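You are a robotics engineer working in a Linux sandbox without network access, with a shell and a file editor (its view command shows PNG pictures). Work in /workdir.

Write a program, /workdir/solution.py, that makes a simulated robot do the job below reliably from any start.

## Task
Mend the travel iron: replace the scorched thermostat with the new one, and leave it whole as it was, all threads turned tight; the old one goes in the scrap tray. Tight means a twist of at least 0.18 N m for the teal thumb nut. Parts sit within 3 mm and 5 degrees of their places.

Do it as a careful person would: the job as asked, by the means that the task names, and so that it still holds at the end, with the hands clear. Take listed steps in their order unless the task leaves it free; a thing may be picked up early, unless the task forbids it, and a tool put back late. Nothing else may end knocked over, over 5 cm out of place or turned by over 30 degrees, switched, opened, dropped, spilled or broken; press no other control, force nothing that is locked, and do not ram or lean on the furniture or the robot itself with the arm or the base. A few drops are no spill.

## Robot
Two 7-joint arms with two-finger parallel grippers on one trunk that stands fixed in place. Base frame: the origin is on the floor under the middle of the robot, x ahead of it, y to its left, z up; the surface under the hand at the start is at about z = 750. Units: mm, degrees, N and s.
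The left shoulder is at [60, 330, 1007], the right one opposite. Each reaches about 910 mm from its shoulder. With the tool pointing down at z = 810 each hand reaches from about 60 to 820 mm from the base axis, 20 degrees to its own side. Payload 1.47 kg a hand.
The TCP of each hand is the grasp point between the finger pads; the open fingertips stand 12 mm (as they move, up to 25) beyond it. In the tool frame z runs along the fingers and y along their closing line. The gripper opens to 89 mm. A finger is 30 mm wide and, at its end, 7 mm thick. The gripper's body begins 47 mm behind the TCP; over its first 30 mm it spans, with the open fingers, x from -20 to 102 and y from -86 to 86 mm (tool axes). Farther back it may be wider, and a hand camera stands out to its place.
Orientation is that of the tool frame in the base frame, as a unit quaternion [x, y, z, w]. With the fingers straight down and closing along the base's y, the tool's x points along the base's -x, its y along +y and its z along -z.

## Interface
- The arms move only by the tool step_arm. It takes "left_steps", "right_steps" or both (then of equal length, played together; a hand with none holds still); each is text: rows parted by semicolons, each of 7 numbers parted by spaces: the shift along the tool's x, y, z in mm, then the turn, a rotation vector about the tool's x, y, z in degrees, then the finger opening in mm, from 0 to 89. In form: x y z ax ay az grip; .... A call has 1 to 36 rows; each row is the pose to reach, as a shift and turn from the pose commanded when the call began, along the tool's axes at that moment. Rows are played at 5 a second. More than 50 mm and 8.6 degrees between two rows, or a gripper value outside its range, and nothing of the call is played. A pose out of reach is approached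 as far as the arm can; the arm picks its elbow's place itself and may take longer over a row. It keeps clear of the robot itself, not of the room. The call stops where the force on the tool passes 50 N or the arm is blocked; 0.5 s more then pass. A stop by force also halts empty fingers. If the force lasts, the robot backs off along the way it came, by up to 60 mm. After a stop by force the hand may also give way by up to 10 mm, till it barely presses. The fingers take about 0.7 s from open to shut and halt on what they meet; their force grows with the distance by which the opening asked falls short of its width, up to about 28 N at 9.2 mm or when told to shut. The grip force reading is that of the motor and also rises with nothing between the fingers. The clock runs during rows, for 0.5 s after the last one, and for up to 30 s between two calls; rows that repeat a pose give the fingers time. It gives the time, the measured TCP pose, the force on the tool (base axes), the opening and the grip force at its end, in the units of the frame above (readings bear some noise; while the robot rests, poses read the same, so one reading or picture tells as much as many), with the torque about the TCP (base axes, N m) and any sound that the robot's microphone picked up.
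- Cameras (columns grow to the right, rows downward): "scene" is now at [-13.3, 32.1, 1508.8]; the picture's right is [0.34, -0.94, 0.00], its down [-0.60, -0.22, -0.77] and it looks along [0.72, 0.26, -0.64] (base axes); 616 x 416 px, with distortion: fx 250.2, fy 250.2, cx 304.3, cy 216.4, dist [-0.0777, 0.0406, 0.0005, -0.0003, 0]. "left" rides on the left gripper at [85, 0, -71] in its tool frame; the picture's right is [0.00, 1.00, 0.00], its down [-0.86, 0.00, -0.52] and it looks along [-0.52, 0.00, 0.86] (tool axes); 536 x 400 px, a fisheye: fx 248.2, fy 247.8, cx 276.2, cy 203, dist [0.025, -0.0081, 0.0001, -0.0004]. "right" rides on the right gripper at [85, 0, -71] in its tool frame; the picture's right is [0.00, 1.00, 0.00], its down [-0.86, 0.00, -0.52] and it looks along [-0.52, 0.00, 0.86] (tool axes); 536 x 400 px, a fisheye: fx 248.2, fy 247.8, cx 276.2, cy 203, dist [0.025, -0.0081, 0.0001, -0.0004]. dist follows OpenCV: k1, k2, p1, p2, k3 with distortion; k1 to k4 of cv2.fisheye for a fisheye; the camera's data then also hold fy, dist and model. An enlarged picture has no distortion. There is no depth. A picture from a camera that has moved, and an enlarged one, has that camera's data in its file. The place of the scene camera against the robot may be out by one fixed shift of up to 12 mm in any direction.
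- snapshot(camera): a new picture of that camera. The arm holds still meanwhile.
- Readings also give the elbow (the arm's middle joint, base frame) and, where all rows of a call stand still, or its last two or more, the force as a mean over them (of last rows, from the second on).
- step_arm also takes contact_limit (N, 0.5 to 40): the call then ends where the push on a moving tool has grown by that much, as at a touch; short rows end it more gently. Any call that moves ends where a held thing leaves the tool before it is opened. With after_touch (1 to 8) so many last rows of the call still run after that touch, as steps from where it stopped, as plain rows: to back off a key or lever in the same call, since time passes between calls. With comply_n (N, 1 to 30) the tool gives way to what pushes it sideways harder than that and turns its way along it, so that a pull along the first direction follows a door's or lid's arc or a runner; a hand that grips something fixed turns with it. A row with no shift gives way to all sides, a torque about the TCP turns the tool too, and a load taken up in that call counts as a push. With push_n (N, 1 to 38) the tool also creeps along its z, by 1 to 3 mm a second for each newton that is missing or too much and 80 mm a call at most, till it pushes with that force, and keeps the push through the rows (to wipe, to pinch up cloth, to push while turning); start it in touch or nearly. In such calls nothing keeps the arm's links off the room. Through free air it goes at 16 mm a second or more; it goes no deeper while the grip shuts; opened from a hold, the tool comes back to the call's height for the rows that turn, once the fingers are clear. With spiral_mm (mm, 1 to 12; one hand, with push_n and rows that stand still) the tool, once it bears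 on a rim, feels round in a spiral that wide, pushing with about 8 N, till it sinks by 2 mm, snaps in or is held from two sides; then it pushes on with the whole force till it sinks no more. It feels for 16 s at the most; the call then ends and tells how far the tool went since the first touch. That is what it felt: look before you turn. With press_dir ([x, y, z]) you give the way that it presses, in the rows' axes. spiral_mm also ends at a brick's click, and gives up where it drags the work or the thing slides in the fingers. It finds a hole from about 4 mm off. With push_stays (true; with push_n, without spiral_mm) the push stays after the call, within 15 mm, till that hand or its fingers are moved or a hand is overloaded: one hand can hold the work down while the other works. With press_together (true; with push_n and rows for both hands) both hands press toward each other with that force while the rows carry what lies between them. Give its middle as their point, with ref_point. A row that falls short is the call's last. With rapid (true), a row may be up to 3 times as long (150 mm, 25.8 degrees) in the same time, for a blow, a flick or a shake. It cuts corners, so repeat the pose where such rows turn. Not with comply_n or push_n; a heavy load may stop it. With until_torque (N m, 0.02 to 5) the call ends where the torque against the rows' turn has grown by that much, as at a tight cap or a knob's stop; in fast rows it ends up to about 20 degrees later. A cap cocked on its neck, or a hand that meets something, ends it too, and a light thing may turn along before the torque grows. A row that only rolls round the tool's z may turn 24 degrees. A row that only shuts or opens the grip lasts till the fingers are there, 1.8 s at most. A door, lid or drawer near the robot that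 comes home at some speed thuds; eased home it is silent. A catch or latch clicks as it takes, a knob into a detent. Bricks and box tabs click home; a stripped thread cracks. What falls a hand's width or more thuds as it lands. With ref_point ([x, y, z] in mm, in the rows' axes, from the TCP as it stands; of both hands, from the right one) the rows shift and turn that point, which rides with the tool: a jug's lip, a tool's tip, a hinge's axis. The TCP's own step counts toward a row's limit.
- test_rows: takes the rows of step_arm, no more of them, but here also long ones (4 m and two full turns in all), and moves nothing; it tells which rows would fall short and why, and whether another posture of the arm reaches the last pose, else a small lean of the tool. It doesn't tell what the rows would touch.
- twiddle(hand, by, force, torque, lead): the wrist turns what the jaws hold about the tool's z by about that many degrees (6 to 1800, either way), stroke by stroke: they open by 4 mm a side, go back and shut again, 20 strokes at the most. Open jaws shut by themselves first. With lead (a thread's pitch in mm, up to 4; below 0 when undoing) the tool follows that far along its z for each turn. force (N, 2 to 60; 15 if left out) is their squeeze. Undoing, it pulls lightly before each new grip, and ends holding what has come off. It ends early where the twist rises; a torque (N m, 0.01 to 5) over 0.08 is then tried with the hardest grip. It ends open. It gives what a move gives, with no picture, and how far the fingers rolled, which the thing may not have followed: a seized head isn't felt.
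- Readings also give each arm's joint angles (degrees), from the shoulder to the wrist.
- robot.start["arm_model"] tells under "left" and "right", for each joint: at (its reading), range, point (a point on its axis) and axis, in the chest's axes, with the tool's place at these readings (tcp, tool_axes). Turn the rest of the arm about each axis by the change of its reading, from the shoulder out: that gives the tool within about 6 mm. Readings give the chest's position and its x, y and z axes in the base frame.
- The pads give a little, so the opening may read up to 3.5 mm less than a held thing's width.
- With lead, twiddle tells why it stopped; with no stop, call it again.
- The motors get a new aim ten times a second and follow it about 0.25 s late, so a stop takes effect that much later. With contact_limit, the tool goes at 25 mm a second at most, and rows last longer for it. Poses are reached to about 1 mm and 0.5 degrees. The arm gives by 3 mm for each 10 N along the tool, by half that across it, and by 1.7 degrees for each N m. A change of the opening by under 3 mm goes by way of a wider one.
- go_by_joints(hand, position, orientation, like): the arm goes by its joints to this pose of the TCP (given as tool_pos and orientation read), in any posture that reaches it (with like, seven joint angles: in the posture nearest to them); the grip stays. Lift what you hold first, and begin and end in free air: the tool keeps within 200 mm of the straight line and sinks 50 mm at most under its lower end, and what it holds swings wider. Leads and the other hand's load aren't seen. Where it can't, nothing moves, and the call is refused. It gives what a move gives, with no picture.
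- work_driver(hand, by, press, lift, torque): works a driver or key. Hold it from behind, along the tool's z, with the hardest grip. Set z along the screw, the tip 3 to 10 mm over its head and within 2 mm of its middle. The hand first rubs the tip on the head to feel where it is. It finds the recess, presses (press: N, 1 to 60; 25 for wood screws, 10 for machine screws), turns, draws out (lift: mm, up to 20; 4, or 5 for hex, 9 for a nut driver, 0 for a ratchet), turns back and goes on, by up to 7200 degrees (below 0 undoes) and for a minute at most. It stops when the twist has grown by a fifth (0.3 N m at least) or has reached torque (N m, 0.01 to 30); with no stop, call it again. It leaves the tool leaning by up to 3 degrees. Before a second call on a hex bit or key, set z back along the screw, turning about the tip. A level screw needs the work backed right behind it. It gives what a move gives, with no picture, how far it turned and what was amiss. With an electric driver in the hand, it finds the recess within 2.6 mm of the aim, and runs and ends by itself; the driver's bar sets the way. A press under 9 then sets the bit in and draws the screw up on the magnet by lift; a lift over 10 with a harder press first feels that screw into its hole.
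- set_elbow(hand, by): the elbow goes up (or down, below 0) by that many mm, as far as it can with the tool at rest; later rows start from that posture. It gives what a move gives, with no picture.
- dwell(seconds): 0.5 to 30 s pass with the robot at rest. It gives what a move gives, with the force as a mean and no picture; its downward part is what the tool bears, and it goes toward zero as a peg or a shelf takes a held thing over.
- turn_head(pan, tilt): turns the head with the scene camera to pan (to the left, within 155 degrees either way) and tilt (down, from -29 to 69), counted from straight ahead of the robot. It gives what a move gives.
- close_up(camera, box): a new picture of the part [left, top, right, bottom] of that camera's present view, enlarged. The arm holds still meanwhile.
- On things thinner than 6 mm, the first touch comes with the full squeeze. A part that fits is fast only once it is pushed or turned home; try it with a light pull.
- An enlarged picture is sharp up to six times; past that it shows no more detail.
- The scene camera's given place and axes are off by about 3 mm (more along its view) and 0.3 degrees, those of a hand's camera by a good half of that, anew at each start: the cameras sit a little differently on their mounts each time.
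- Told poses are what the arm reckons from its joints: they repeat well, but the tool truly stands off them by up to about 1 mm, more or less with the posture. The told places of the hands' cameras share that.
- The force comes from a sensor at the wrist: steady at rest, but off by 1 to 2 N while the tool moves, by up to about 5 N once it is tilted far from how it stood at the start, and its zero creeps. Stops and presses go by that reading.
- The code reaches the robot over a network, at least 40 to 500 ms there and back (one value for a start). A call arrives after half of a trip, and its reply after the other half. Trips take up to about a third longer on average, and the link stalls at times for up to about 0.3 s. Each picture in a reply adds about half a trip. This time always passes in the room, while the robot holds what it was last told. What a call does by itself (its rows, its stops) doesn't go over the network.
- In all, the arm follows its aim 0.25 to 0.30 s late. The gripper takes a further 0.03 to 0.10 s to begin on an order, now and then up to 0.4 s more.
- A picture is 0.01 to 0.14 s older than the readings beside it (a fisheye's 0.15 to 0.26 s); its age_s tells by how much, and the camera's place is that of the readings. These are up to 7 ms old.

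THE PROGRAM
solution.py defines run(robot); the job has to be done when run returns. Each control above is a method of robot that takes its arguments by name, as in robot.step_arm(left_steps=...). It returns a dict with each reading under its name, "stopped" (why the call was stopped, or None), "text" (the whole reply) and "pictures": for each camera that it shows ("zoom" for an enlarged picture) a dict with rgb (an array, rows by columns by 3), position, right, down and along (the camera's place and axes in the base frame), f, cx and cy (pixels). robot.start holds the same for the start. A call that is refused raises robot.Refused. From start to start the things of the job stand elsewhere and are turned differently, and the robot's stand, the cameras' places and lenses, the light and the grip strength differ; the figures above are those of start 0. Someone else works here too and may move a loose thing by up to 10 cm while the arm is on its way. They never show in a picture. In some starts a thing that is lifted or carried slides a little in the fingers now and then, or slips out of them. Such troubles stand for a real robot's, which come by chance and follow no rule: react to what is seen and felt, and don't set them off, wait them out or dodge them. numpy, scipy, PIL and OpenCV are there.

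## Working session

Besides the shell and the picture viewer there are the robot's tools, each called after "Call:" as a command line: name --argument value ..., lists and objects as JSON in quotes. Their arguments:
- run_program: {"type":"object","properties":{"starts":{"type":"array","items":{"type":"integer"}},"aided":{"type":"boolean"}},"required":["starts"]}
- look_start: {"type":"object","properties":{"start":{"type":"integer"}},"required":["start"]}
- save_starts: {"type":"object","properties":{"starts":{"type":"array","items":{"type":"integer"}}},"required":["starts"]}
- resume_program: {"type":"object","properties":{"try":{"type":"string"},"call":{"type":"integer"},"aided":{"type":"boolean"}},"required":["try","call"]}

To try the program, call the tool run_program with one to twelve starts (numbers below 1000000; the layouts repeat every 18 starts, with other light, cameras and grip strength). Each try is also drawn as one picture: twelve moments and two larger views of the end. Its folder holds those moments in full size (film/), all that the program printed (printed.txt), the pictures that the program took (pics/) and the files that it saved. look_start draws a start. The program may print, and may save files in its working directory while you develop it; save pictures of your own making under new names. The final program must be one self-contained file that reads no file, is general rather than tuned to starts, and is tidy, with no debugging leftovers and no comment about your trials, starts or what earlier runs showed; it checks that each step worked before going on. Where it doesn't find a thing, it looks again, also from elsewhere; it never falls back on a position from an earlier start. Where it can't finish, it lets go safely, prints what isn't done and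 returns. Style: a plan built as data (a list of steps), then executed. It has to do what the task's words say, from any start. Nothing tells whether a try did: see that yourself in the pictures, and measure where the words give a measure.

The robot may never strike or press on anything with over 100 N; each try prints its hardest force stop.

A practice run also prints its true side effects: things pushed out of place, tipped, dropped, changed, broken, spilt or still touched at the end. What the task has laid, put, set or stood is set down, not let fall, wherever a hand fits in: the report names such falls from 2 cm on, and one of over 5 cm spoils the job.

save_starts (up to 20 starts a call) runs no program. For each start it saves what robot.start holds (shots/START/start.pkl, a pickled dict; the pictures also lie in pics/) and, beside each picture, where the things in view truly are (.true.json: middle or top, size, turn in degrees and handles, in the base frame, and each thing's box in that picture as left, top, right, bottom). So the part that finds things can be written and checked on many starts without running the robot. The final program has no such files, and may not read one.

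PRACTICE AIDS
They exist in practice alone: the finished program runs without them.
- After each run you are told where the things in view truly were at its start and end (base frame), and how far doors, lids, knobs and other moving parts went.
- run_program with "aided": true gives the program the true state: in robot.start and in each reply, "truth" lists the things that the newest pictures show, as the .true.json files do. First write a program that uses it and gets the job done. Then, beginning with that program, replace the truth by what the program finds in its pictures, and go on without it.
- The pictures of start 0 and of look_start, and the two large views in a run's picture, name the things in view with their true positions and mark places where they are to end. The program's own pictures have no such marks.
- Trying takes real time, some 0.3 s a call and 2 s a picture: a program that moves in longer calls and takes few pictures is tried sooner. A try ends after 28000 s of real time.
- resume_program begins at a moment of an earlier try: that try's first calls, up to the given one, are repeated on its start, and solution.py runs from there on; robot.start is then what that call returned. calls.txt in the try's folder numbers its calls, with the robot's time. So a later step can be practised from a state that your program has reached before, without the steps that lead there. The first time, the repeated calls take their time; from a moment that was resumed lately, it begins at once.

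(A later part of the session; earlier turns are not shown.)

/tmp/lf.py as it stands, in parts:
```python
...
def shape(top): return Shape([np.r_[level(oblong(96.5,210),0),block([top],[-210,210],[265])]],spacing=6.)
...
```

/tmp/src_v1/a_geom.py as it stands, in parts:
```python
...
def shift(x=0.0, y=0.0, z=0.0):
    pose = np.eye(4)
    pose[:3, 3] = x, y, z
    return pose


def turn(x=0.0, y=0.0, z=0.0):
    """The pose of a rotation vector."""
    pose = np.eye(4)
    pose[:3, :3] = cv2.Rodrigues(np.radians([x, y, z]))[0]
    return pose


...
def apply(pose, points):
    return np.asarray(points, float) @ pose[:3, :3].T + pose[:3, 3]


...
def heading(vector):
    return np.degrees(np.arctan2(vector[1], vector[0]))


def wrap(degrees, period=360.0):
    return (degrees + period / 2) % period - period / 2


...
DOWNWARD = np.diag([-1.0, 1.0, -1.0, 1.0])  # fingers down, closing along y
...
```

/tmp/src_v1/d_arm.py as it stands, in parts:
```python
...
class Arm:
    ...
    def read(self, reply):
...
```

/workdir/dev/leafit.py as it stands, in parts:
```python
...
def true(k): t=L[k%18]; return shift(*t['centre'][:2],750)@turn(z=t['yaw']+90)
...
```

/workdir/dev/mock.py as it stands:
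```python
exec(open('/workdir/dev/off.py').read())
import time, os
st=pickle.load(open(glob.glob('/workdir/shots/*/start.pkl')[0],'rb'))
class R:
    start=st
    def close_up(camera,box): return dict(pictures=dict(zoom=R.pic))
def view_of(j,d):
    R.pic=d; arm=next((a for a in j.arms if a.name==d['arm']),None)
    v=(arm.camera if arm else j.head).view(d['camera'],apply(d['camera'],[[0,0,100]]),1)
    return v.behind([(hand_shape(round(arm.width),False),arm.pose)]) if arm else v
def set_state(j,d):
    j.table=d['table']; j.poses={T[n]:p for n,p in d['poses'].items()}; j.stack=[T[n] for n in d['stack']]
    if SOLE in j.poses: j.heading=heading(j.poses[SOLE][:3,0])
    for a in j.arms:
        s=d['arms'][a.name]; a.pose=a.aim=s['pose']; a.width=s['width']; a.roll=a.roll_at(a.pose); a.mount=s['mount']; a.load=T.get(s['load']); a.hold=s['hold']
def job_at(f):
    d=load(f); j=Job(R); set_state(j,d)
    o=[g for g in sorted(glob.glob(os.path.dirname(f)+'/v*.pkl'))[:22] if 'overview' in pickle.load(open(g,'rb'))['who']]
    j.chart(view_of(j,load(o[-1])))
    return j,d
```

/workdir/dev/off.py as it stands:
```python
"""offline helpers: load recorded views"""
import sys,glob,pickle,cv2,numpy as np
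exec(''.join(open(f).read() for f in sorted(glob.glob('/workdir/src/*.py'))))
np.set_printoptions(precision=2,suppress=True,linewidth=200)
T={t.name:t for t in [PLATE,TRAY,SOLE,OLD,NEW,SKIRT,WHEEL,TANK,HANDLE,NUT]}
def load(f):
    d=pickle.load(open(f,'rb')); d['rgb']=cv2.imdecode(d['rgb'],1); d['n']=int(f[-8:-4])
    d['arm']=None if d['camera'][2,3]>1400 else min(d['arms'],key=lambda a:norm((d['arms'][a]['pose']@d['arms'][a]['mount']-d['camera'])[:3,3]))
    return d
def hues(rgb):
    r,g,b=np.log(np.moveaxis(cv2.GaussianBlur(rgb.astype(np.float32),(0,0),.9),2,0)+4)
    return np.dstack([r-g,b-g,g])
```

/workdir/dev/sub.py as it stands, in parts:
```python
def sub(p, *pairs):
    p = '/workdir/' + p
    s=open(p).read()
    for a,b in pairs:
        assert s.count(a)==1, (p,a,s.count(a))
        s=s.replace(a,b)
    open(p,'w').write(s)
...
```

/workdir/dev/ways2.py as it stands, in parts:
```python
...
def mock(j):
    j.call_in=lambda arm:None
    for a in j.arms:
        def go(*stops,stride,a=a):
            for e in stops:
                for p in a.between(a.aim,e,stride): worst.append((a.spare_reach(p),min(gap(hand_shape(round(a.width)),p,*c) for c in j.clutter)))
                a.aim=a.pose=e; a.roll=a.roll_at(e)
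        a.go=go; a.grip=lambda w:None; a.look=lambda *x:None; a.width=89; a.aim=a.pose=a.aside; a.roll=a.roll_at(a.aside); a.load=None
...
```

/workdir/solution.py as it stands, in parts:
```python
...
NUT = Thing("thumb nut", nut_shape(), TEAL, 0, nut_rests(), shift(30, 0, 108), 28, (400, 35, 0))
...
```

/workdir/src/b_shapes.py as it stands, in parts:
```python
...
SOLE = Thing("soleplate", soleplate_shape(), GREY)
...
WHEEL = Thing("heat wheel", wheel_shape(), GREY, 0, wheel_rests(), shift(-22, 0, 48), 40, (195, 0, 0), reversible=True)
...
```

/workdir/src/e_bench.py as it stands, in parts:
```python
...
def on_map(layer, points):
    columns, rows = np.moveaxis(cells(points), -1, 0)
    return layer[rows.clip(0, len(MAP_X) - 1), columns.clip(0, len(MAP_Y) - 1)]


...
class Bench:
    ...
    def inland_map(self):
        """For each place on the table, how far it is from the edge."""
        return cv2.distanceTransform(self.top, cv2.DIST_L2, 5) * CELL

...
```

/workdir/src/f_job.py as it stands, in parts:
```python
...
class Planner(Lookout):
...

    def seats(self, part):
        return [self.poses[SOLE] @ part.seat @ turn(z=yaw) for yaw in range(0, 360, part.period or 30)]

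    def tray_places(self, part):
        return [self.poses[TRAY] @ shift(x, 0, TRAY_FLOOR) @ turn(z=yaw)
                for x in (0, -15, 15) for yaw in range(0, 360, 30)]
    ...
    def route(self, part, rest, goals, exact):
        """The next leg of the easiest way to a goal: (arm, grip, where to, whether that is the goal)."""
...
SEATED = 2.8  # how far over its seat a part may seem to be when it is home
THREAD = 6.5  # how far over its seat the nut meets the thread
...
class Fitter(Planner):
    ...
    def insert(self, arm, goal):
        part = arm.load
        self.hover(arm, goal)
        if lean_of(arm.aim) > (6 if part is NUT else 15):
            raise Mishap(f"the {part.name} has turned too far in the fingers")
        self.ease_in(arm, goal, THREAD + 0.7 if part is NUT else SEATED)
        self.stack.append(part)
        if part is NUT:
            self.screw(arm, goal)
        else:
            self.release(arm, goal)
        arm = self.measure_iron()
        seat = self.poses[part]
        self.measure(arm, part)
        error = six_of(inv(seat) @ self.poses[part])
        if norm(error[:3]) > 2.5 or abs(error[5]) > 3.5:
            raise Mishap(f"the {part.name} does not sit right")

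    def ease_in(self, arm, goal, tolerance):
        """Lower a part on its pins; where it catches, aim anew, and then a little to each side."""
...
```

View /tmp/m210.png

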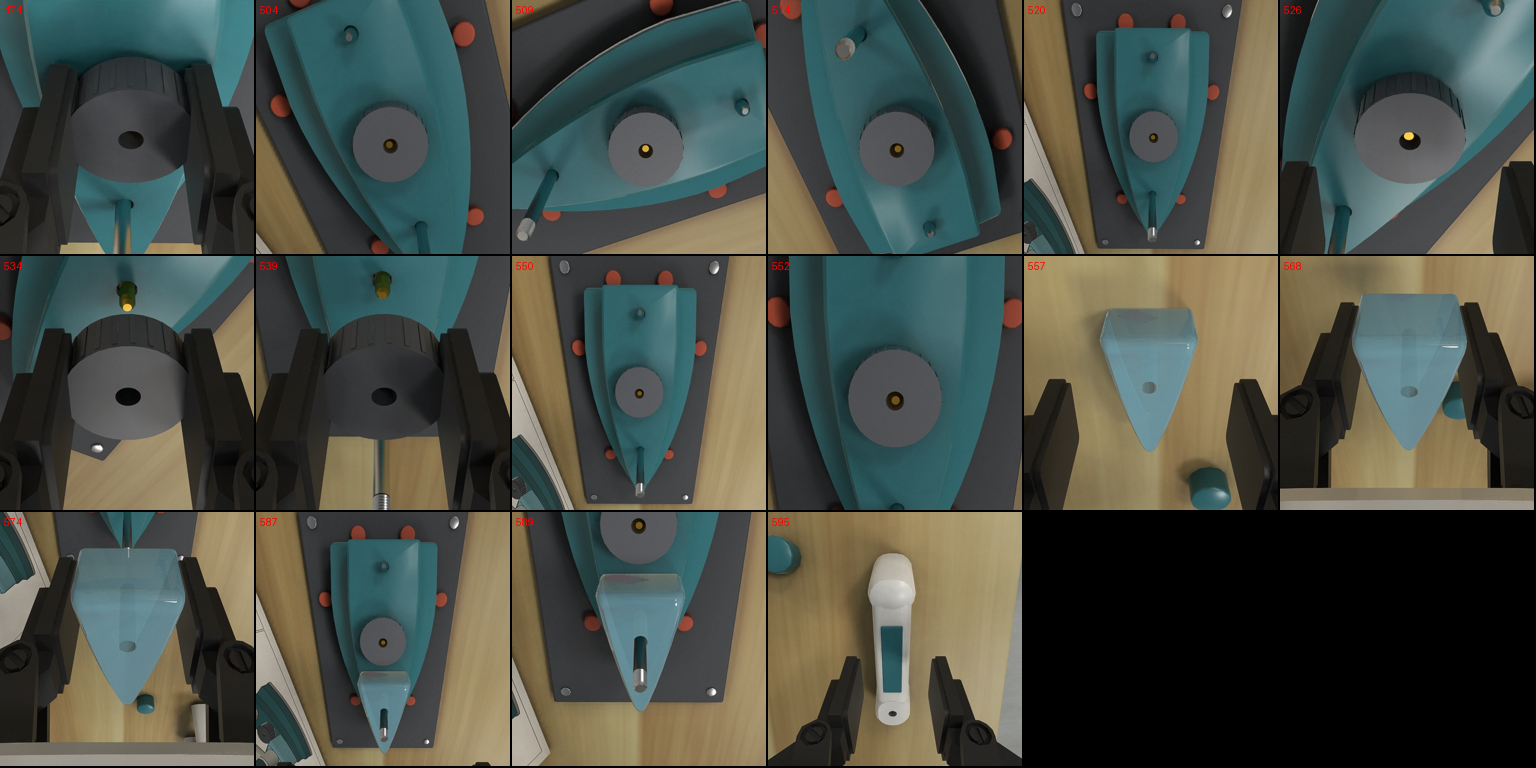

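```bash
cd /workdir && python - <<'E'
import json,glob
for s in range(18):
    d=json.load(open(f'/workdir/shots/{s}/pics/000_scene.true.json'))
    print(s,[(t['name'][:8],t['yaw']) for t in d['things'] if 'thermo' in t['name'] or 'sole' in t['name'] or 'wheel' in t['name']])
E
sed -n 1,445p solution.py
```

```text
0 [('new ther', 174.0), ('grey hea', -90.0), ('iron sol', -90.0)]
1 [('new ther', 122.0), ('grey hea', -90.0)]
2 [('new ther', 118.0), ('grey hea', -90.0)]
3 [('new ther', 79.0), ('grey hea', -90.0)]
4 [('new ther', -28.0), ('grey hea', -90.0)]
5 [('new ther', 41.0), ('grey hea', -90.0), ('iron sol', -90.0)]
6 [('new ther', 168.0), ('grey hea', -90.0), ('iron sol', -90.0)]
7 [('new ther', -56.0), ('grey hea', -90.0), ('iron sol', -90.0)]
8 [('new ther', 41.0), ('grey hea', -90.0)]
9 [('new ther', 171.0), ('grey hea', -90.0)]
10 [('new ther', -148.0), ('grey hea', -90.0), ('iron sol', -90.0)]
11 [('new ther', -131.0), ('grey hea', -90.0)]
12 [('new ther', 107.0), ('grey hea', -90.0)]
13 [('new ther', 135.0), ('grey hea', -90.0), ('iron sol', -90.0)]
14 [('new ther', 113.0), ('grey hea', -90.0), ('iron sol', -90.0)]
15 [('new ther', -48.0), ('grey hea', -90.0), ('iron sol', -90.0)]
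16 [('new ther', 113.0), ('grey hea', -90.0), ('iron sol', -90.0)]
17 [('new ther', 55.0), ('grey hea', -90.0), ('iron sol', -90.0)]
"""Mend the travel iron: swap the scorched thermostat for the new one.

The job is the list of steps in PLAN.  Things are located by fitting their
shapes to the edges in enlarged pictures, and each step checks its result.
Units are mm, degrees and N; a pose is a 4 x 4 matrix.
"""
import collections
import contextlib
import copy
import functools
import itertools
from dataclasses import dataclass, field, replace

import cv2
import numpy as np
from scipy.ndimage import maximum_filter1d
from scipy.spatial import ConvexHull
from scipy.spatial.transform import Rotation


class Trouble(Exception):
    """The job can't go on."""


class Mishap(Exception):
    """A move did not work out; it is worth looking again and trying anew."""


# ---------------------------------------------------------------- poses

def shift(x=0.0, y=0.0, z=0.0):
    pose = np.eye(4)
    pose[:3, 3] = x, y, z
    return pose


def turn(x=0.0, y=0.0, z=0.0):
    """The pose of a rotation vector."""
    pose = np.eye(4)
    pose[:3, :3] = cv2.Rodrigues(np.radians([x, y, z]))[0]
    return pose


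def nudge(six):
    return shift(*six[:3]) @ turn(*six[3:])


def six_of(pose):
    """The shift and the rotation vector of a pose."""
    return np.r_[pose[:3, 3], Rotation.from_matrix(pose[:3, :3]).as_rotvec(degrees=True)]


def inv(pose):
    return np.linalg.inv(pose)


def apply(pose, points):
    return np.asarray(points, float) @ pose[:3, :3].T + pose[:3, 3]


def norm(vectors):
    return np.linalg.norm(vectors, axis=-1)


def unit(vector):
    return np.asarray(vector) / norm(vector)


def angle(a, b):
    return np.degrees(np.arctan2(norm(np.cross(a, b)), np.dot(a, b)))


def lean_of(tool):
    return angle(tool[:3, 2], -UP)


def heading(vector):
    return np.degrees(np.arctan2(vector[1], vector[0]))


def wrap(degrees, period=360.0):
    return (degrees + period / 2) % period - period / 2


def swing(a, b):
    """The least turn that takes direction a to direction b."""
    axis = np.cross(a, b)
    if norm(axis) < 1e-9:
        axis = np.cross(a, np.roll(a, 1) * (1, -1, 1))
    return turn(*unit(axis) * angle(a, b))


def about(point, motion):
    """The same turn, about a point."""
    return shift(*point) @ motion @ shift(*-np.asarray(point, float))


def raised(pose, by):
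    return shift(z=by) @ pose


def backed(tool, by):
    """A tool pose, drawn back along its fingers."""
    return tool @ shift(z=-by)


UP = np.array([0.0, 0.0, 1.0])
DOWNWARD = np.diag([-1.0, 1.0, -1.0, 1.0])  # fingers down, closing along y


# ---------------------------------------------------------------- shapes

def oval(a, b=None, x=0.0, y=0.0, power=2.0, sides=24):
    """Outline of a circle, an ellipse or (power over 2) a squarish ellipse."""
    t = np.arange(sides) * 2 * np.pi / sides
    unit = np.c_[np.cos(t), np.sin(t)].round(9)
    return np.sign(unit) * np.abs(unit) ** (2 / power) * (a, b or a) + (x, y)


def oblong(a, b, x=0.0, y=0.0, corner=0.0):
    """Outline of a rectangle with half sides a and b."""
    points = []
    for k, (sx, sy) in enumerate([(1, 1), (-1, 1), (-1, -1), (1, -1)]):
        for t in np.radians(90 * k + np.array([0, 30, 60, 90] if corner else [0])):
            points.append((x + sx * (a - corner) + corner * np.cos(t),
                           y + sy * (b - corner) + corner * np.sin(t)))
    return np.array(points)


def boat(xs, half_widths):
    """Outline that is symmetric about the x axis."""
    side = np.c_[xs, half_widths]
    return np.r_[side, side[::-1] * (1, -1)]


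def level(outline, *heights):
    return np.vstack([np.c_[outline, np.full(len(outline), z)] for z in heights])


def block(xs, ys, zs):
    return np.array(list(itertools.product(xs, ys, zs)), float)


class Shape:
    """Convex solids and the marks on them, with points sampled along all edges."""

    def __init__(self, solids, marks=(), spacing=2.0):
        self.solids, self.marks = list(solids), list(marks)
        self.corners = np.vstack(self.solids)
        self.middle = (self.corners.min(0) + self.corners.max(0)) / 2
        self.radius = norm(self.corners - self.middle).max()
        self.grain = max(0.04 * self.radius, 1.2)  # the step in which it is searched for
        edges, planes = [], []
        for solid in self.solids:
            hull = ConvexHull(solid)
            planes.append(np.unique(hull.equations.round(5), axis=0))
            for face, neighbours in enumerate(hull.neighbors):
                for k, other in enumerate(neighbours):
                    n, m = hull.equations[[face, other], :3]
                    if face < other and n @ m < 0.99999:
                        edges.append((*solid[np.delete(hull.simplices[face], k)], n, m))
        for mark in self.marks:
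            edges += [(a, b, UP, -UP) for a, b in zip(mark, np.roll(mark, 1, 0))]
        self.planes = np.vstack(planes)
        self.first_planes = np.cumsum([0] + [len(p) for p in planes[:-1]])
        a, b, n, m = np.array(edges).transpose(1, 0, 2)
        lengths = norm(b - a)
        counts = np.ceil(lengths / spacing).astype(int)
        edge = np.repeat(np.arange(len(a)), counts)
        part = np.concatenate([(np.arange(c) + 0.5) / c for c in counts])
        self.points = a[edge] + (b - a)[edge] * part[:, None]
        self.tangents = ((b - a) / lengths[:, None])[edge]
        self.normals = np.stack([n[edge], m[edge]])
        self.weights = (lengths / counts / spacing)[edge]
        skin = np.r_[self.corners, self.points]
        self.skin = skin[np.unique((skin / 6).round(), axis=0, return_index=True)[1]]

    def cover(self):
        """Points all over the surface."""
        points = [self.corners]
        for solid in self.solids:
            for triangle in solid[ConvexHull(solid).simplices]:
                steps = int(np.ptp(triangle, axis=0).max() / 12) + 1
                shares = [(i, j, steps - i - j) for i in range(steps + 1) for j in range(steps + 1 - i)]
                points.append(shares @ triangle / steps)
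        points = np.vstack(points)
        return points[np.unique((points / (12, 12, 4)).round(), axis=0, return_index=True)[1]]

    def depth(self, points):
        """How far each point lies inside (below 0: at least that far outside)."""
        beyond = points @ self.planes[:, :3].T + self.planes[:, 3]
        return -np.maximum.reduceat(beyond, self.first_planes, axis=1).min(1)

    def hides(self, eye, points, margin):
        """Whether the shape, grown by margin, lies between the eye and each point."""
        start = self.planes[:, :3] @ eye + self.planes[:, 3] - margin
        rate = (points - eye) @ self.planes[:, :3].T + 1e-12
        crossing = -start / rate
        enter = np.maximum.reduceat(np.where(rate < 0, crossing, 0), self.first_planes, axis=1)
        leave = np.minimum.reduceat(np.where(rate > 0, crossing, 1), self.first_planes, axis=1)
        return (enter < np.minimum(leave, 1)).any(1)

    def outline(self, eye):
        """Indices of the edge points that the eye sees as outline or mark."""
        facing = (self.normals * (eye - self.points)).sum(2) > 0
        index = np.flatnonzero(facing[0] != facing[1])
        return index[~self.hides(eye, self.points[index], -0.05)]


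def gap(a, pose_a, b, pose_b):
    """About how far two shapes are apart (below 0: how deep in each other)."""
    b_in_a = inv(pose_a) @ pose_b
    least = -a.depth(apply(b_in_a, [b.middle]))[0] - b.radius
    if least > 30:
        return least
    return -max(a.depth(apply(b_in_a, b.skin)).max(), b.depth(apply(inv(b_in_a), a.skin)).max())


def apart(shape, pose_a, pose_b):
    """How far a shape's corners move from one pose to the other, at most."""
    return norm(apply(pose_a, shape.corners) - apply(pose_b, shape.corners)).max()


def joined(*placed, spacing=2.5):
    """One shape made of (shape, pose) pairs."""
    return Shape([apply(pose, s) for shape, pose in placed for s in shape.solids],
                 [apply(pose, m) for shape, pose in placed for m in shape.marks], spacing)


# ---------------------------------------------------------------- the things
# The iron's frame lies on the table under the soleplate's middle, x toward the nose.
# A part's frame lies in its underside, on the axis of its stud or spindle.

def iron_outline(rear, nose, half_widths, corner=1.5):
    xs = [rear, rear + corner, -60, -35, -10, 15, 40, 62, nose - 3, nose]
    return boat(xs, [half_widths[0] - corner, *half_widths, 1])


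def pin(x, foot, top, point):
    return np.r_[level(oval(3, x=x, sides=12), foot, top - point),
                 level(oval(1.7, x=x, sides=12), top)]


def hole(radius, x, z):
    return level(oval(radius, x=x, sides=16), z)


def plate_shape():
    buttons = [level(oval(5.7, x=x, y=side * y, sides=16), 7.7, 12.9)
               for x, y in [(50.6, 31.7), (-51.5, 52.9), (-96.9, 20.2)] for side in (1, -1)]
    screws = [level(oval(3.8, x=x, y=y, sides=12), 8.2) for x, y in oblong(108.3, 57.2, 3)]
    return Shape([level(oblong(119.5, 67.8, 3), 0, 7.7), *buttons], screws, 3.0)


def soleplate_shape():
    sole = iron_outline(-89.6, 89.5, [41.5, 44.8, 45.3, 42.2, 36.6, 28.2, 19.0, 5.1])
    heater = iron_outline(-80.6, 73.6, [33.2, 35.5, 36.0, 32.8, 26.8, 18.2, 8.2, 3.7], 2.5)
    return Shape([level(sole, 8, 13.1), level(heater, 13.1, 20), level(oblong(21.1, 15.4, -22), 20, 25.8),
                  pin(30, 20, 119, 1.5), pin(-72, 20, 59.6, 3)])


def thermostat_shape():
    body = np.r_[level(oblong(17, 11, corner=1.2), 0.5, 19.7), level(oblong(16.3, 10.3), 0, 20.4)]
    return Shape([body, pin(0, 20.4, 39.1, 3)], [level(oblong(3.1, 8.1, x), 20.7) for x in (11, -11)], 1.5)


def skirt_shape():
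    hem = iron_outline(-88.8, 88.2, [40.8, 44.2, 44.6, 41.5, 35.7, 27.4, 17.9, 5.2])
    waist = iron_outline(-87.4, 80.8, [25.1, 26.4, 26.7, 24.6, 21.0, 15.7, 9.0, 2.7])
    deck = (waist + (10, 0)) * (0.9885, 0.966) - (10, 0)
    return Shape([np.r_[level(hem, 0, 14.7), level(waist, 21.6)], np.r_[level(waist, 21.6, 34.3), level(deck, 35.2)]],
                 [hole(3.4, 30, 35.2), hole(3.9, -22, 35.2), hole(3.4, -72, 35.2)])


def wheel_shape():
    return Shape([level(oval(18.1, sides=32), 0, 14)], [hole(3.5, 0, 14), hole(3.5, 0, 0)], 1.5)


def tank_shape():
    wall = boat([-24.9, -23.9, -21.9, 0, 15, 30, 45.1, 47.6], [19.4, 21.2, 21.9, 17.3, 13.4, 8.9, 3.4, 0.8])
    lid = boat([-22.1, -21.1, -20.5, 0, 15, 30, 42.2, 44.7], [18.0, 18.4, 19.1, 14.4, 10.6, 6.1, 1.7, 0.2])
    return Shape([np.r_[level(wall, 0, 26.4), level(lid, 31.9)]], [hole(3.6, 0, 31.9), hole(3.6, 0, 0)], 1.5)


def handle_shape():
    boss = np.r_[level(oval(18.1, 15.3, power=2.3), 32), level(oval(17.5, 14.8, power=2.3), 56.7),
                 level(oval(15.2, 12.5, power=2.3), 60)]
    leg = np.r_[level(oval(14.2, 16.0, -102.2, power=2.3), 0), level(oval(13.1, 15.2, -102.3, power=2.3), 49.2),
                level(oval(9.8, 12.1, -101.1, power=2.3), 60)]
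    bar = np.roll(level(oblong(12.5, 8.4, 0, 51.5, corner=5.9), -98, -6), 1, axis=1)
    return Shape([boss, leg, bar], [hole(3.4, 0, 60), level(oblong(29.2, 7, -54.9), 60.5)])


def nut_shape():
    return Shape([np.r_[level(oval(13.65), 0, 15.9), level(oval(12.1), 17.4)]], [hole(3.2, 0, 0)], 1.5)


def tray_shape():
    return Shape([np.r_[level(oblong(53.1, 37.7, corner=7.6), 0),
                        level(oblong(54.5, 39.6, corner=9.2), 4.5, 23.6)]], spacing=3.0)


def tray_walls():
    return Shape([level(oblong(1.5, 40, x), 0, 25) for x in (53.5, -53.5)]
                 + [level(oblong(55, 1.5, 0, y), 0, 25) for y in (38.5, -38.5)], spacing=5.0)


def leaflet_shape(margin=0.0, layers=1):
    foot, ridge = oblong(96.5 + margin, 210 + margin), oblong(margin, 210 + margin, 50)
    levels = np.linspace(level(foot, 0), level(ridge, 265 + margin), layers + 1)
    return Shape(np.hstack([levels[:-1], levels[1:]]), spacing=10.0 * np.sqrt(layers))


# Ranges of redness, blueness and lightness (logarithms), against the table's wood.
WOOD = (-0.12, 0.14), (-0.3, 0.15), (-0.9, 0.6)
TEAL = (-3.0, -0.45), (0.15, 1.0), (-1.5, 0.5)
BLUE = (-0.65, -0.24), (0.2, 0.8), (-0.5, 0.8)
WHITE = (-0.24, 0.03), (0.15, 0.7), (-0.3, 1.2)
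GREY = (-0.3, -0.03), (0.2, 0.8), (-1.5, -0.2)
BROWN = (0.04, 0.4), (-0.3, 0.35), (-2.0, -0.45)
RED = (0.42, 3.0), (-0.3, 0.7), (-2.0, 0.2)
ANY_COLOUR = (-9, 9), (-9, 9), (-9, 9)


@dataclass(eq=False)
class Grip:
    pose: np.ndarray  # of the tool, in the part's frame
    width: float
    exact: bool = True  # good for fitting the part into the iron


@dataclass(eq=False)
class Rest:
    """A way in which a thing can lie on the table."""
    attitude: np.ndarray
    grips: list
    onward: np.ndarray = None  # if it lies wrong: the attitude to turn it to next


@dataclass(eq=False)
class Thing:
    name: str
    shape: Shape
    colour: tuple
    period: int = 360  # it looks the same after this turn; 0 if it is round
    rests: tuple = (Rest(np.eye(4), []),)  # the upright one first
    seat: np.ndarray = field(default_factory=shift)  # its pose in the iron
    lift: float = 0.0  # how far over its seat it is clear of the pins
    parking: tuple = None  # where it best waits, in the iron's frame
    walls: Shape = None  # what to keep clear of, if that is not its shape
    reversible: bool = False  # it is the same upside down

    def yaws(self, attitude, step):
        """The turns about the vertical that make it look different in this attitude."""
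        return range(0, (self.period or 1) if abs(attitude[2, 2]) > 0.9 else 360, step)

    def rest_at(self, pose):
        """The nearest way of lying, and the pose that looks the same and suits it best."""
        flips = [about(self.shape.middle, turn(x=by)) for by in (0, 180 * self.reversible)]
        twins = [pose @ flip @ turn(z=yaw) for flip in flips for yaw in range(0, 360, self.period or 2)]
        return max(itertools.product(self.rests, twins), key=lambda r: round(r[0].attitude[2, :3] @ r[1][2, :3], 6))


def fingertip(opening):
    """How far the fingertips stand beyond the TCP."""
    return np.sqrt(55 ** 2 - (opening / 2 - 9) ** 2) - 30.3


def upright(x, z, width, step=180, slant=0):
    """Standing as it should; a leaning hand reaches farther, but can only bring it nearer."""
    grips = [Grip(shift(x, 0, z - 18 + abs(lean) / 5) @ turn(z=yaw) @ turn(y=lean) @ shift(z=18) @ DOWNWARD,
                  width, exact=lean == 0)
             for lean in (0, 20, -20) for yaw in range(0, 360, step)]
    return Rest(turn(y=slant), grips)


def toppled(held, down, onward=-UP, slant=0):
    """Lying with one side down, to be turned till another is.

    The pads take the held points, and keep clear of the table before and after the turn.
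    """
    sides = np.array([unit(down), unit(onward)])
    axis = unit(np.cross(*sides))
    low, high = (held @ axis).min(), (held @ axis).max()
    grips = []
    for lean, closing in itertools.product((-30, -15, 0, 15, 30, 35, 55, 60), (axis, -axis)):
        along = apply(turn(*axis * lean), sides[0])
        tool = np.eye(4)
        tool[:3, :3] = np.c_[np.cross(closing, along), closing, along]
        beyond = fingertip(high - low) * (sides @ along) + 15 * abs(sides @ tool[:3, 0]) + 1.5
        tool[:3, 3] = np.linalg.solve([*sides, axis], [*(held @ sides.T).max(0) - beyond, (low + high) / 2])
        grips.append(Grip(tool, high - low))
    return Rest(swing(sides[0], -UP), grips, turn(y=slant) @ swing(sides[1], -UP))


def thermostat_rests():
    grips = [Grip(shift(z=8.3 + abs(lean) / 8) @ turn(z=yaw) @ turn(y=lean) @ shift(z=24.7) @ DOWNWARD,
                  34 if yaw % 180 else 22, exact=lean == yaw % 180 == 0)
             for yaw in (0, 90, 180, 270) for lean in (0, 15, -15, 30, -30, 45, -45)]
    body = level(oblong(17, 11), 0, 20)
    return Rest(np.eye(4), grips), toppled(body, (0, 1, 0)), toppled(body, (1, 0, 0))


def wheel_rests():
    return upright(0, 27, 33, 30), toppled(level(oval(18, 16.5), 0, 14), (1, 0, 0))


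def tank_rests():
    body, left, right = tank_shape().corners, (1, 4, 0), (1, -4, 0)
    return (upright(-12, 32, 43.2), toppled(body, left), toppled(body, right),
            toppled(body, (-1, 0, 0)), toppled(body, UP, left))


def handle_rests():
    leg, left, right = block([-116, -88.5], [-5.5, 5.5], [3.5, 32]), (0, 1, 0.06), (0, -1, 0.06)
    return (upright(-52, 64, 25, slant=17), toppled(leg, left, slant=17),
            toppled(leg, right, slant=17), toppled(leg, UP, left))


def nut_rests():
    body = level(oval(13.4), 0, 17.4)
    return upright(0, 27, 26.7, 30), toppled(body, (1, 0, 0)), toppled(body, UP, (1, 0, 0))


PLATE = Thing("iron's stand", plate_shape(), GREY)
LEAFLET = Thing("leaflet", leaflet_shape(), ANY_COLOUR, walls=leaflet_shape(9, 10))
TRAY = Thing("scrap tray", tray_shape(), RED, 180, walls=tray_walls())
SOLE = Thing("soleplate", soleplate_shape(), GREY)
OLD = Thing("scorched thermostat", thermostat_shape(), BROWN, 180, thermostat_rests(), shift(-22, 0, 20), 55)
NEW = Thing("new thermostat", OLD.shape, WHITE, 180, OLD.rests, OLD.seat, OLD.lift)
SKIRT = Thing("skirt", skirt_shape(), TEAL, 360, (upright(-14, 45, 54.3),), shift(0, 0, 13), 116, (260, 115, 0))
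WHEEL = Thing("heat wheel", wheel_shape(), GREY, 0, wheel_rests(), shift(-22, 0, 48), 40, (195, 0, 0), reversible=True)
TANK = Thing("water tank", tank_shape(), BLUE, 360, tank_rests(), shift(30, 0, 48), 83, (300, -5, 0))
HANDLE = Thing("handle", handle_shape(), WHITE, 360, handle_rests(), shift(30, 0, 48), 52, (470, 120, 0))
NUT = Thing("thumb nut", nut_shape(), TEAL, 0, nut_rests(), shift(30, 0, 108), 28, (400, 35, 0))
LOOSE = TRAY, SKIRT, HANDLE, TANK, WHEEL, NUT, OLD, NEW
TRAY_FLOOR = 4.0
STUD = (30, 0, 119)  # its tip, in the iron's frame
# ---------------------------------------------------------------- pictures

class Camera:
    """Takes enlarged pictures, and keeps how the table's wood looks in the widest of them."""

    def __init__(self, robot, name):
```

```bash
cd /workdir && cat dev/moved.py; cat dev/sub.py; nproc; python - <<'E'
import glob,json,numpy as np
from PIL import Image,ImageDraw
# pre-grasp pictures of the new thermostat in each try: the hand picture with most gold and a whole white body
out=Image.new('RGB',(6*250,2*250))
for k,d in enumerate(sorted(glob.glob('/workdir/runs/029_*'))):
    fs=sorted(glob.glob(d+'/pics/*_zoom.png'),key=lambda f:int(f.split('/')[-1].split('_')[0]))
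    for f in fs:
        j=json.load(open(f[:-3]+'json'))
        if j['position'][2]>930: continue
        a=np.asarray(Image.open(f).convert('RGB').resize((100,100))).astype(float)[35:75,35:65]
        g=((a[...,0]>1.05*a[...,1])&(a[...,0]<1.5*a[...,1])&(a[...,2]<0.42*a[...,1])&(a[...,1]>70)).sum()
        w=((abs(a[...,0]-a[...,2])<25)&(a[...,1]>110)).sum()
        if g>60 and w>200:
            im=Image.open(f).convert('RGB'); W,H=im.size; im=im.crop((W*.22,H*.2,W*.78,H*.8)).resize((248,248)); ImageDraw.Draw(im).text((3,3),d[-3:]+' '+f.split('/')[-1][:3],fill='red'); out.paste(im,(k%6*250,k//6*250)); break
out.save('/tmp/m.png')
E
```

```text
"""offline: how often is there no route for a part that lies up to 100 mm off"""
import os; os.environ['OMP_NUM_THREADS']=os.environ['OPENBLAS_NUM_THREADS']='1'
exec(open('/workdir/dev/mock.py').read())
import multiprocessing as mp
runs={}
for r in sorted(glob.glob('/workdir/runs/019_*')+glob.glob('/workdir/runs/02[03]_*')):
    if os.path.exists(r+'/state14.pkl'): runs[int(r.split('start')[1])%18]=r
N=int(sys.argv[1])
def one(k):
    r=runs[k]; rng=np.random.default_rng(k); j,d=job_at(sorted(glob.glob(r+'/v*.pkl'))[16]); out=[]
    for step,part in [(7,TRAY),(9,NEW),(10,SKIRT),(11,WHEEL),(12,TANK),(13,HANDLE),(14,NUT)]:
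        s=pickle.load(open(r+'/state%02d.pkl'%step,'rb')); j.poses={T[n]:p for n,p in s['poses'].items()}; j.stack=[T[n] for n in s['stack']]; p0=j.poses[part]; n=0
        while n<N:
            p=shift(*apply(turn(z=rng.uniform(0,360)),(rng.uniform(40,100),0,0)))@about(apply(p0,part.shape.middle),turn(z=rng.uniform(-10,10)))@p0
            room=j.room(part.shape,p,part)
            if room<3 or on_map(j.inland_map(),apply(p,part.shape.corners)).min()<10 or (part is not TRAY and gap(part.shape,p,TRAY.shape,j.poses[TRAY])<3): continue
            n+=1; j.poses[part]=p; q=OLD if part is TRAY else part
            try: j.route(q,q.rests[0],j.tray_places(q) if q is OLD else j.seats(q),q is not OLD); ok=True
            except Mishap: ok=False
            near=min([(gap(part.shape,p,t.shape,pp),t.name) for t,pp in j.poses.items() if t is not part]+[(gap(part.shape,p,*c),'leaflet') for c in j.clutter])
            out.append((ok,k,part.name,p[:2,3].round().tolist(),round(near[0]),near[1],round(min(norm((p[:3,3]-a.shoulder)[:2]) for a in j.arms))))
    return out
with mp.Pool() as P: res=sum(P.map(one,sorted(runs)),[])
for n in sorted({r[2] for r in res}): print(n,sum(not r[0] for r in res if r[2]==n),'of',sum(r[2]==n for r in res),[(r[1],r[4],r[5][:7],r[6]) for r in res if r[2]==n and not r[0]][:14])
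def sub(p, *pairs):
    p = '/workdir/' + p
    s=open(p).read()
    for a,b in pairs:
        assert s.count(a)==1, (p,a,s.count(a))
        s=s.replace(a,b)
    open(p,'w').write(s)
def between(p, a, b, new):
    p = '/workdir/' + p
    s=open(p).read(); i=s.index(a); j=s.index(b, i+1) if b else len(s)
    open(p,'w').write(s[:i]+new+s[j:])
2
```

View /tmp/m.png

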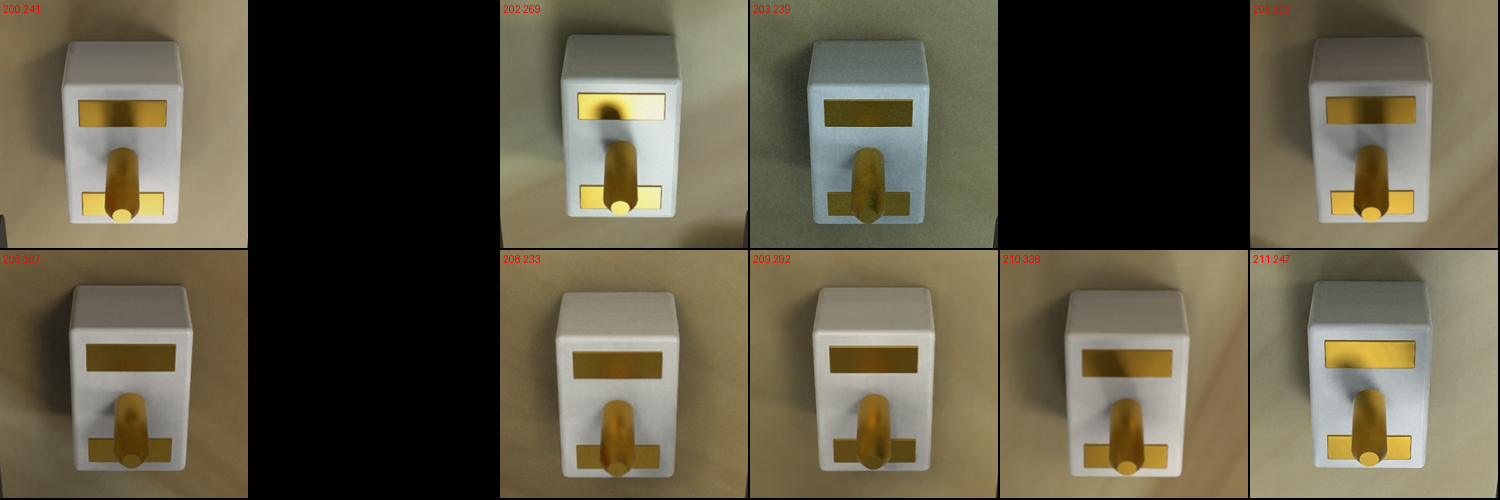

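```bash
cd /workdir && rm -rf /tmp/src_v2 && cp -r src /tmp/src_v2 && cat > dev/moved_wheel.py <<'E'
import os; os.environ['OMP_NUM_THREADS']=os.environ['OPENBLAS_NUM_THREADS']='1'
exec(open('/workdir/dev/mock.py').read())
import multiprocessing as mp
runs={}
for r in sorted(glob.glob('/workdir/runs/019_*')+glob.glob('/workdir/runs/02[03]_*')):
    if os.path.exists(r+'/state14.pkl'): runs[int(r.split('start')[1])%18]=r
N=int(sys.argv[1])
def one(k):
    r=runs[k]; rng=np.random.default_rng(k); j,d=job_at(sorted(glob.glob(r+'/v*.pkl'))[16]); out=[]
    step,part=11,WHEEL
    s=pickle.load(open(r+'/state%02d.pkl'%step,'rb')); j.poses={T[n]:p for n,p in s['poses'].items()}; j.stack=[T[n] for n in s['stack']]; p0=j.poses[part]; n=0
    while n<N:
        p=p0 if n==0 else shift(*apply(turn(z=rng.uniform(0,360)),(rng.uniform(40,100),0,0)))@p0
        room=j.room(part.shape,p,part)
        if room<3 or on_map(j.inland_map(),apply(p,part.shape.corners)).min()<10: continue
        n+=1; j.poses[part]=p; res=[]
        for stepy in (30,360):
            goals=[j.poses[SOLE]@part.seat@turn(z=y) for y in range(0,360,stepy)]
            try:
                arm,grip,goal,direct=j.route(part,part.rests[0],goals,True)
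                res.append(('D' if direct else 'R')+str(round(wrap(heading((goal@grip.pose)[:3,0])-heading((j.poses[SOLE]@DOWNWARD)[:3,0])))))
            except Mishap: res.append('X')
        out.append((k,n==1,*res))
    return out
with mp.Pool() as P: res=sum(P.map(one,sorted(runs)),[])
print(collections.Counter(r[1:] for r in res))
E
time python dev/moved_wheel.py 10
```

```text
Counter({(False, 'D0', 'D0'): 136, (True, 'D0', 'D0'): 18, (False, 'D0', 'D60'): 7, (False, 'D0', 'D-30'): 4, (False, 'D0', 'D-60'): 4, (False, 'R-31', 'R-1'): 3, (False, 'R29', 'R-1'): 3, (False, 'D0', 'R60'): 1, (False, 'D0', 'R29'): 1, (False, 'D0', 'D30'): 1, (False, 'D0', 'D-150'): 1, (False, 'R30', 'R0'): 1})
real	4m50.659s
user	7m52.408s
sys	0m0.710s
```

```bash
cd /workdir && python - <<'E'
import sys; sys.path.insert(0,'dev')
from sub import sub
sub('src/f_job.py',
('''    def seats(self, part):
        return [self.poses[SOLE] @ part.seat @ turn(z=yaw) for yaw in range(0, 360, part.period or 30)]
''','''    def seats(self, part):
        """The poses that the part may have in the iron; the wheel keeps its setting."""
        yaws = [0] if part is WHEEL else range(0, 360, part.period or 30)
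        return [self.poses[SOLE] @ part.seat @ turn(z=yaw) for yaw in yaws]
'''),
('''        self.ease_in(arm, goal, THREAD + 0.7 if part is NUT else SEATED)
''','''        self.ease_in(arm, goal, {NUT: THREAD + 0.7, WHEEL: SEATED + 2}.get(part, SEATED))
'''))
E
python build.py final && python dev/lint.py; diff solution.py /tmp/final_v2.py; cp solution.py /tmp/final_v3.py; md5sum solution.py
```

```text
unused globals ['run']
unused attrs []
unknown attrs set()
long []
1302,1304c1302
<         """The poses that the part may have in the iron; the wheel keeps its setting."""
<         yaws = [0] if part is WHEEL else range(0, 360, part.period or 30)
<         return [self.poses[SOLE] @ part.seat @ turn(z=yaw) for yaw in yaws]
---
>         return [self.poses[SOLE] @ part.seat @ turn(z=yaw) for yaw in range(0, 360, part.period or 30)]
1534c1532
<         self.ease_in(arm, goal, {NUT: THREAD + 0.7, WHEEL: SEATED + 2}.get(part, SEATED))
---
>         self.ease_in(arm, goal, THREAD + 0.7 if part is NUT else SEATED)
63a2beefb933fc1926c86768f55ca468  solution.py
```

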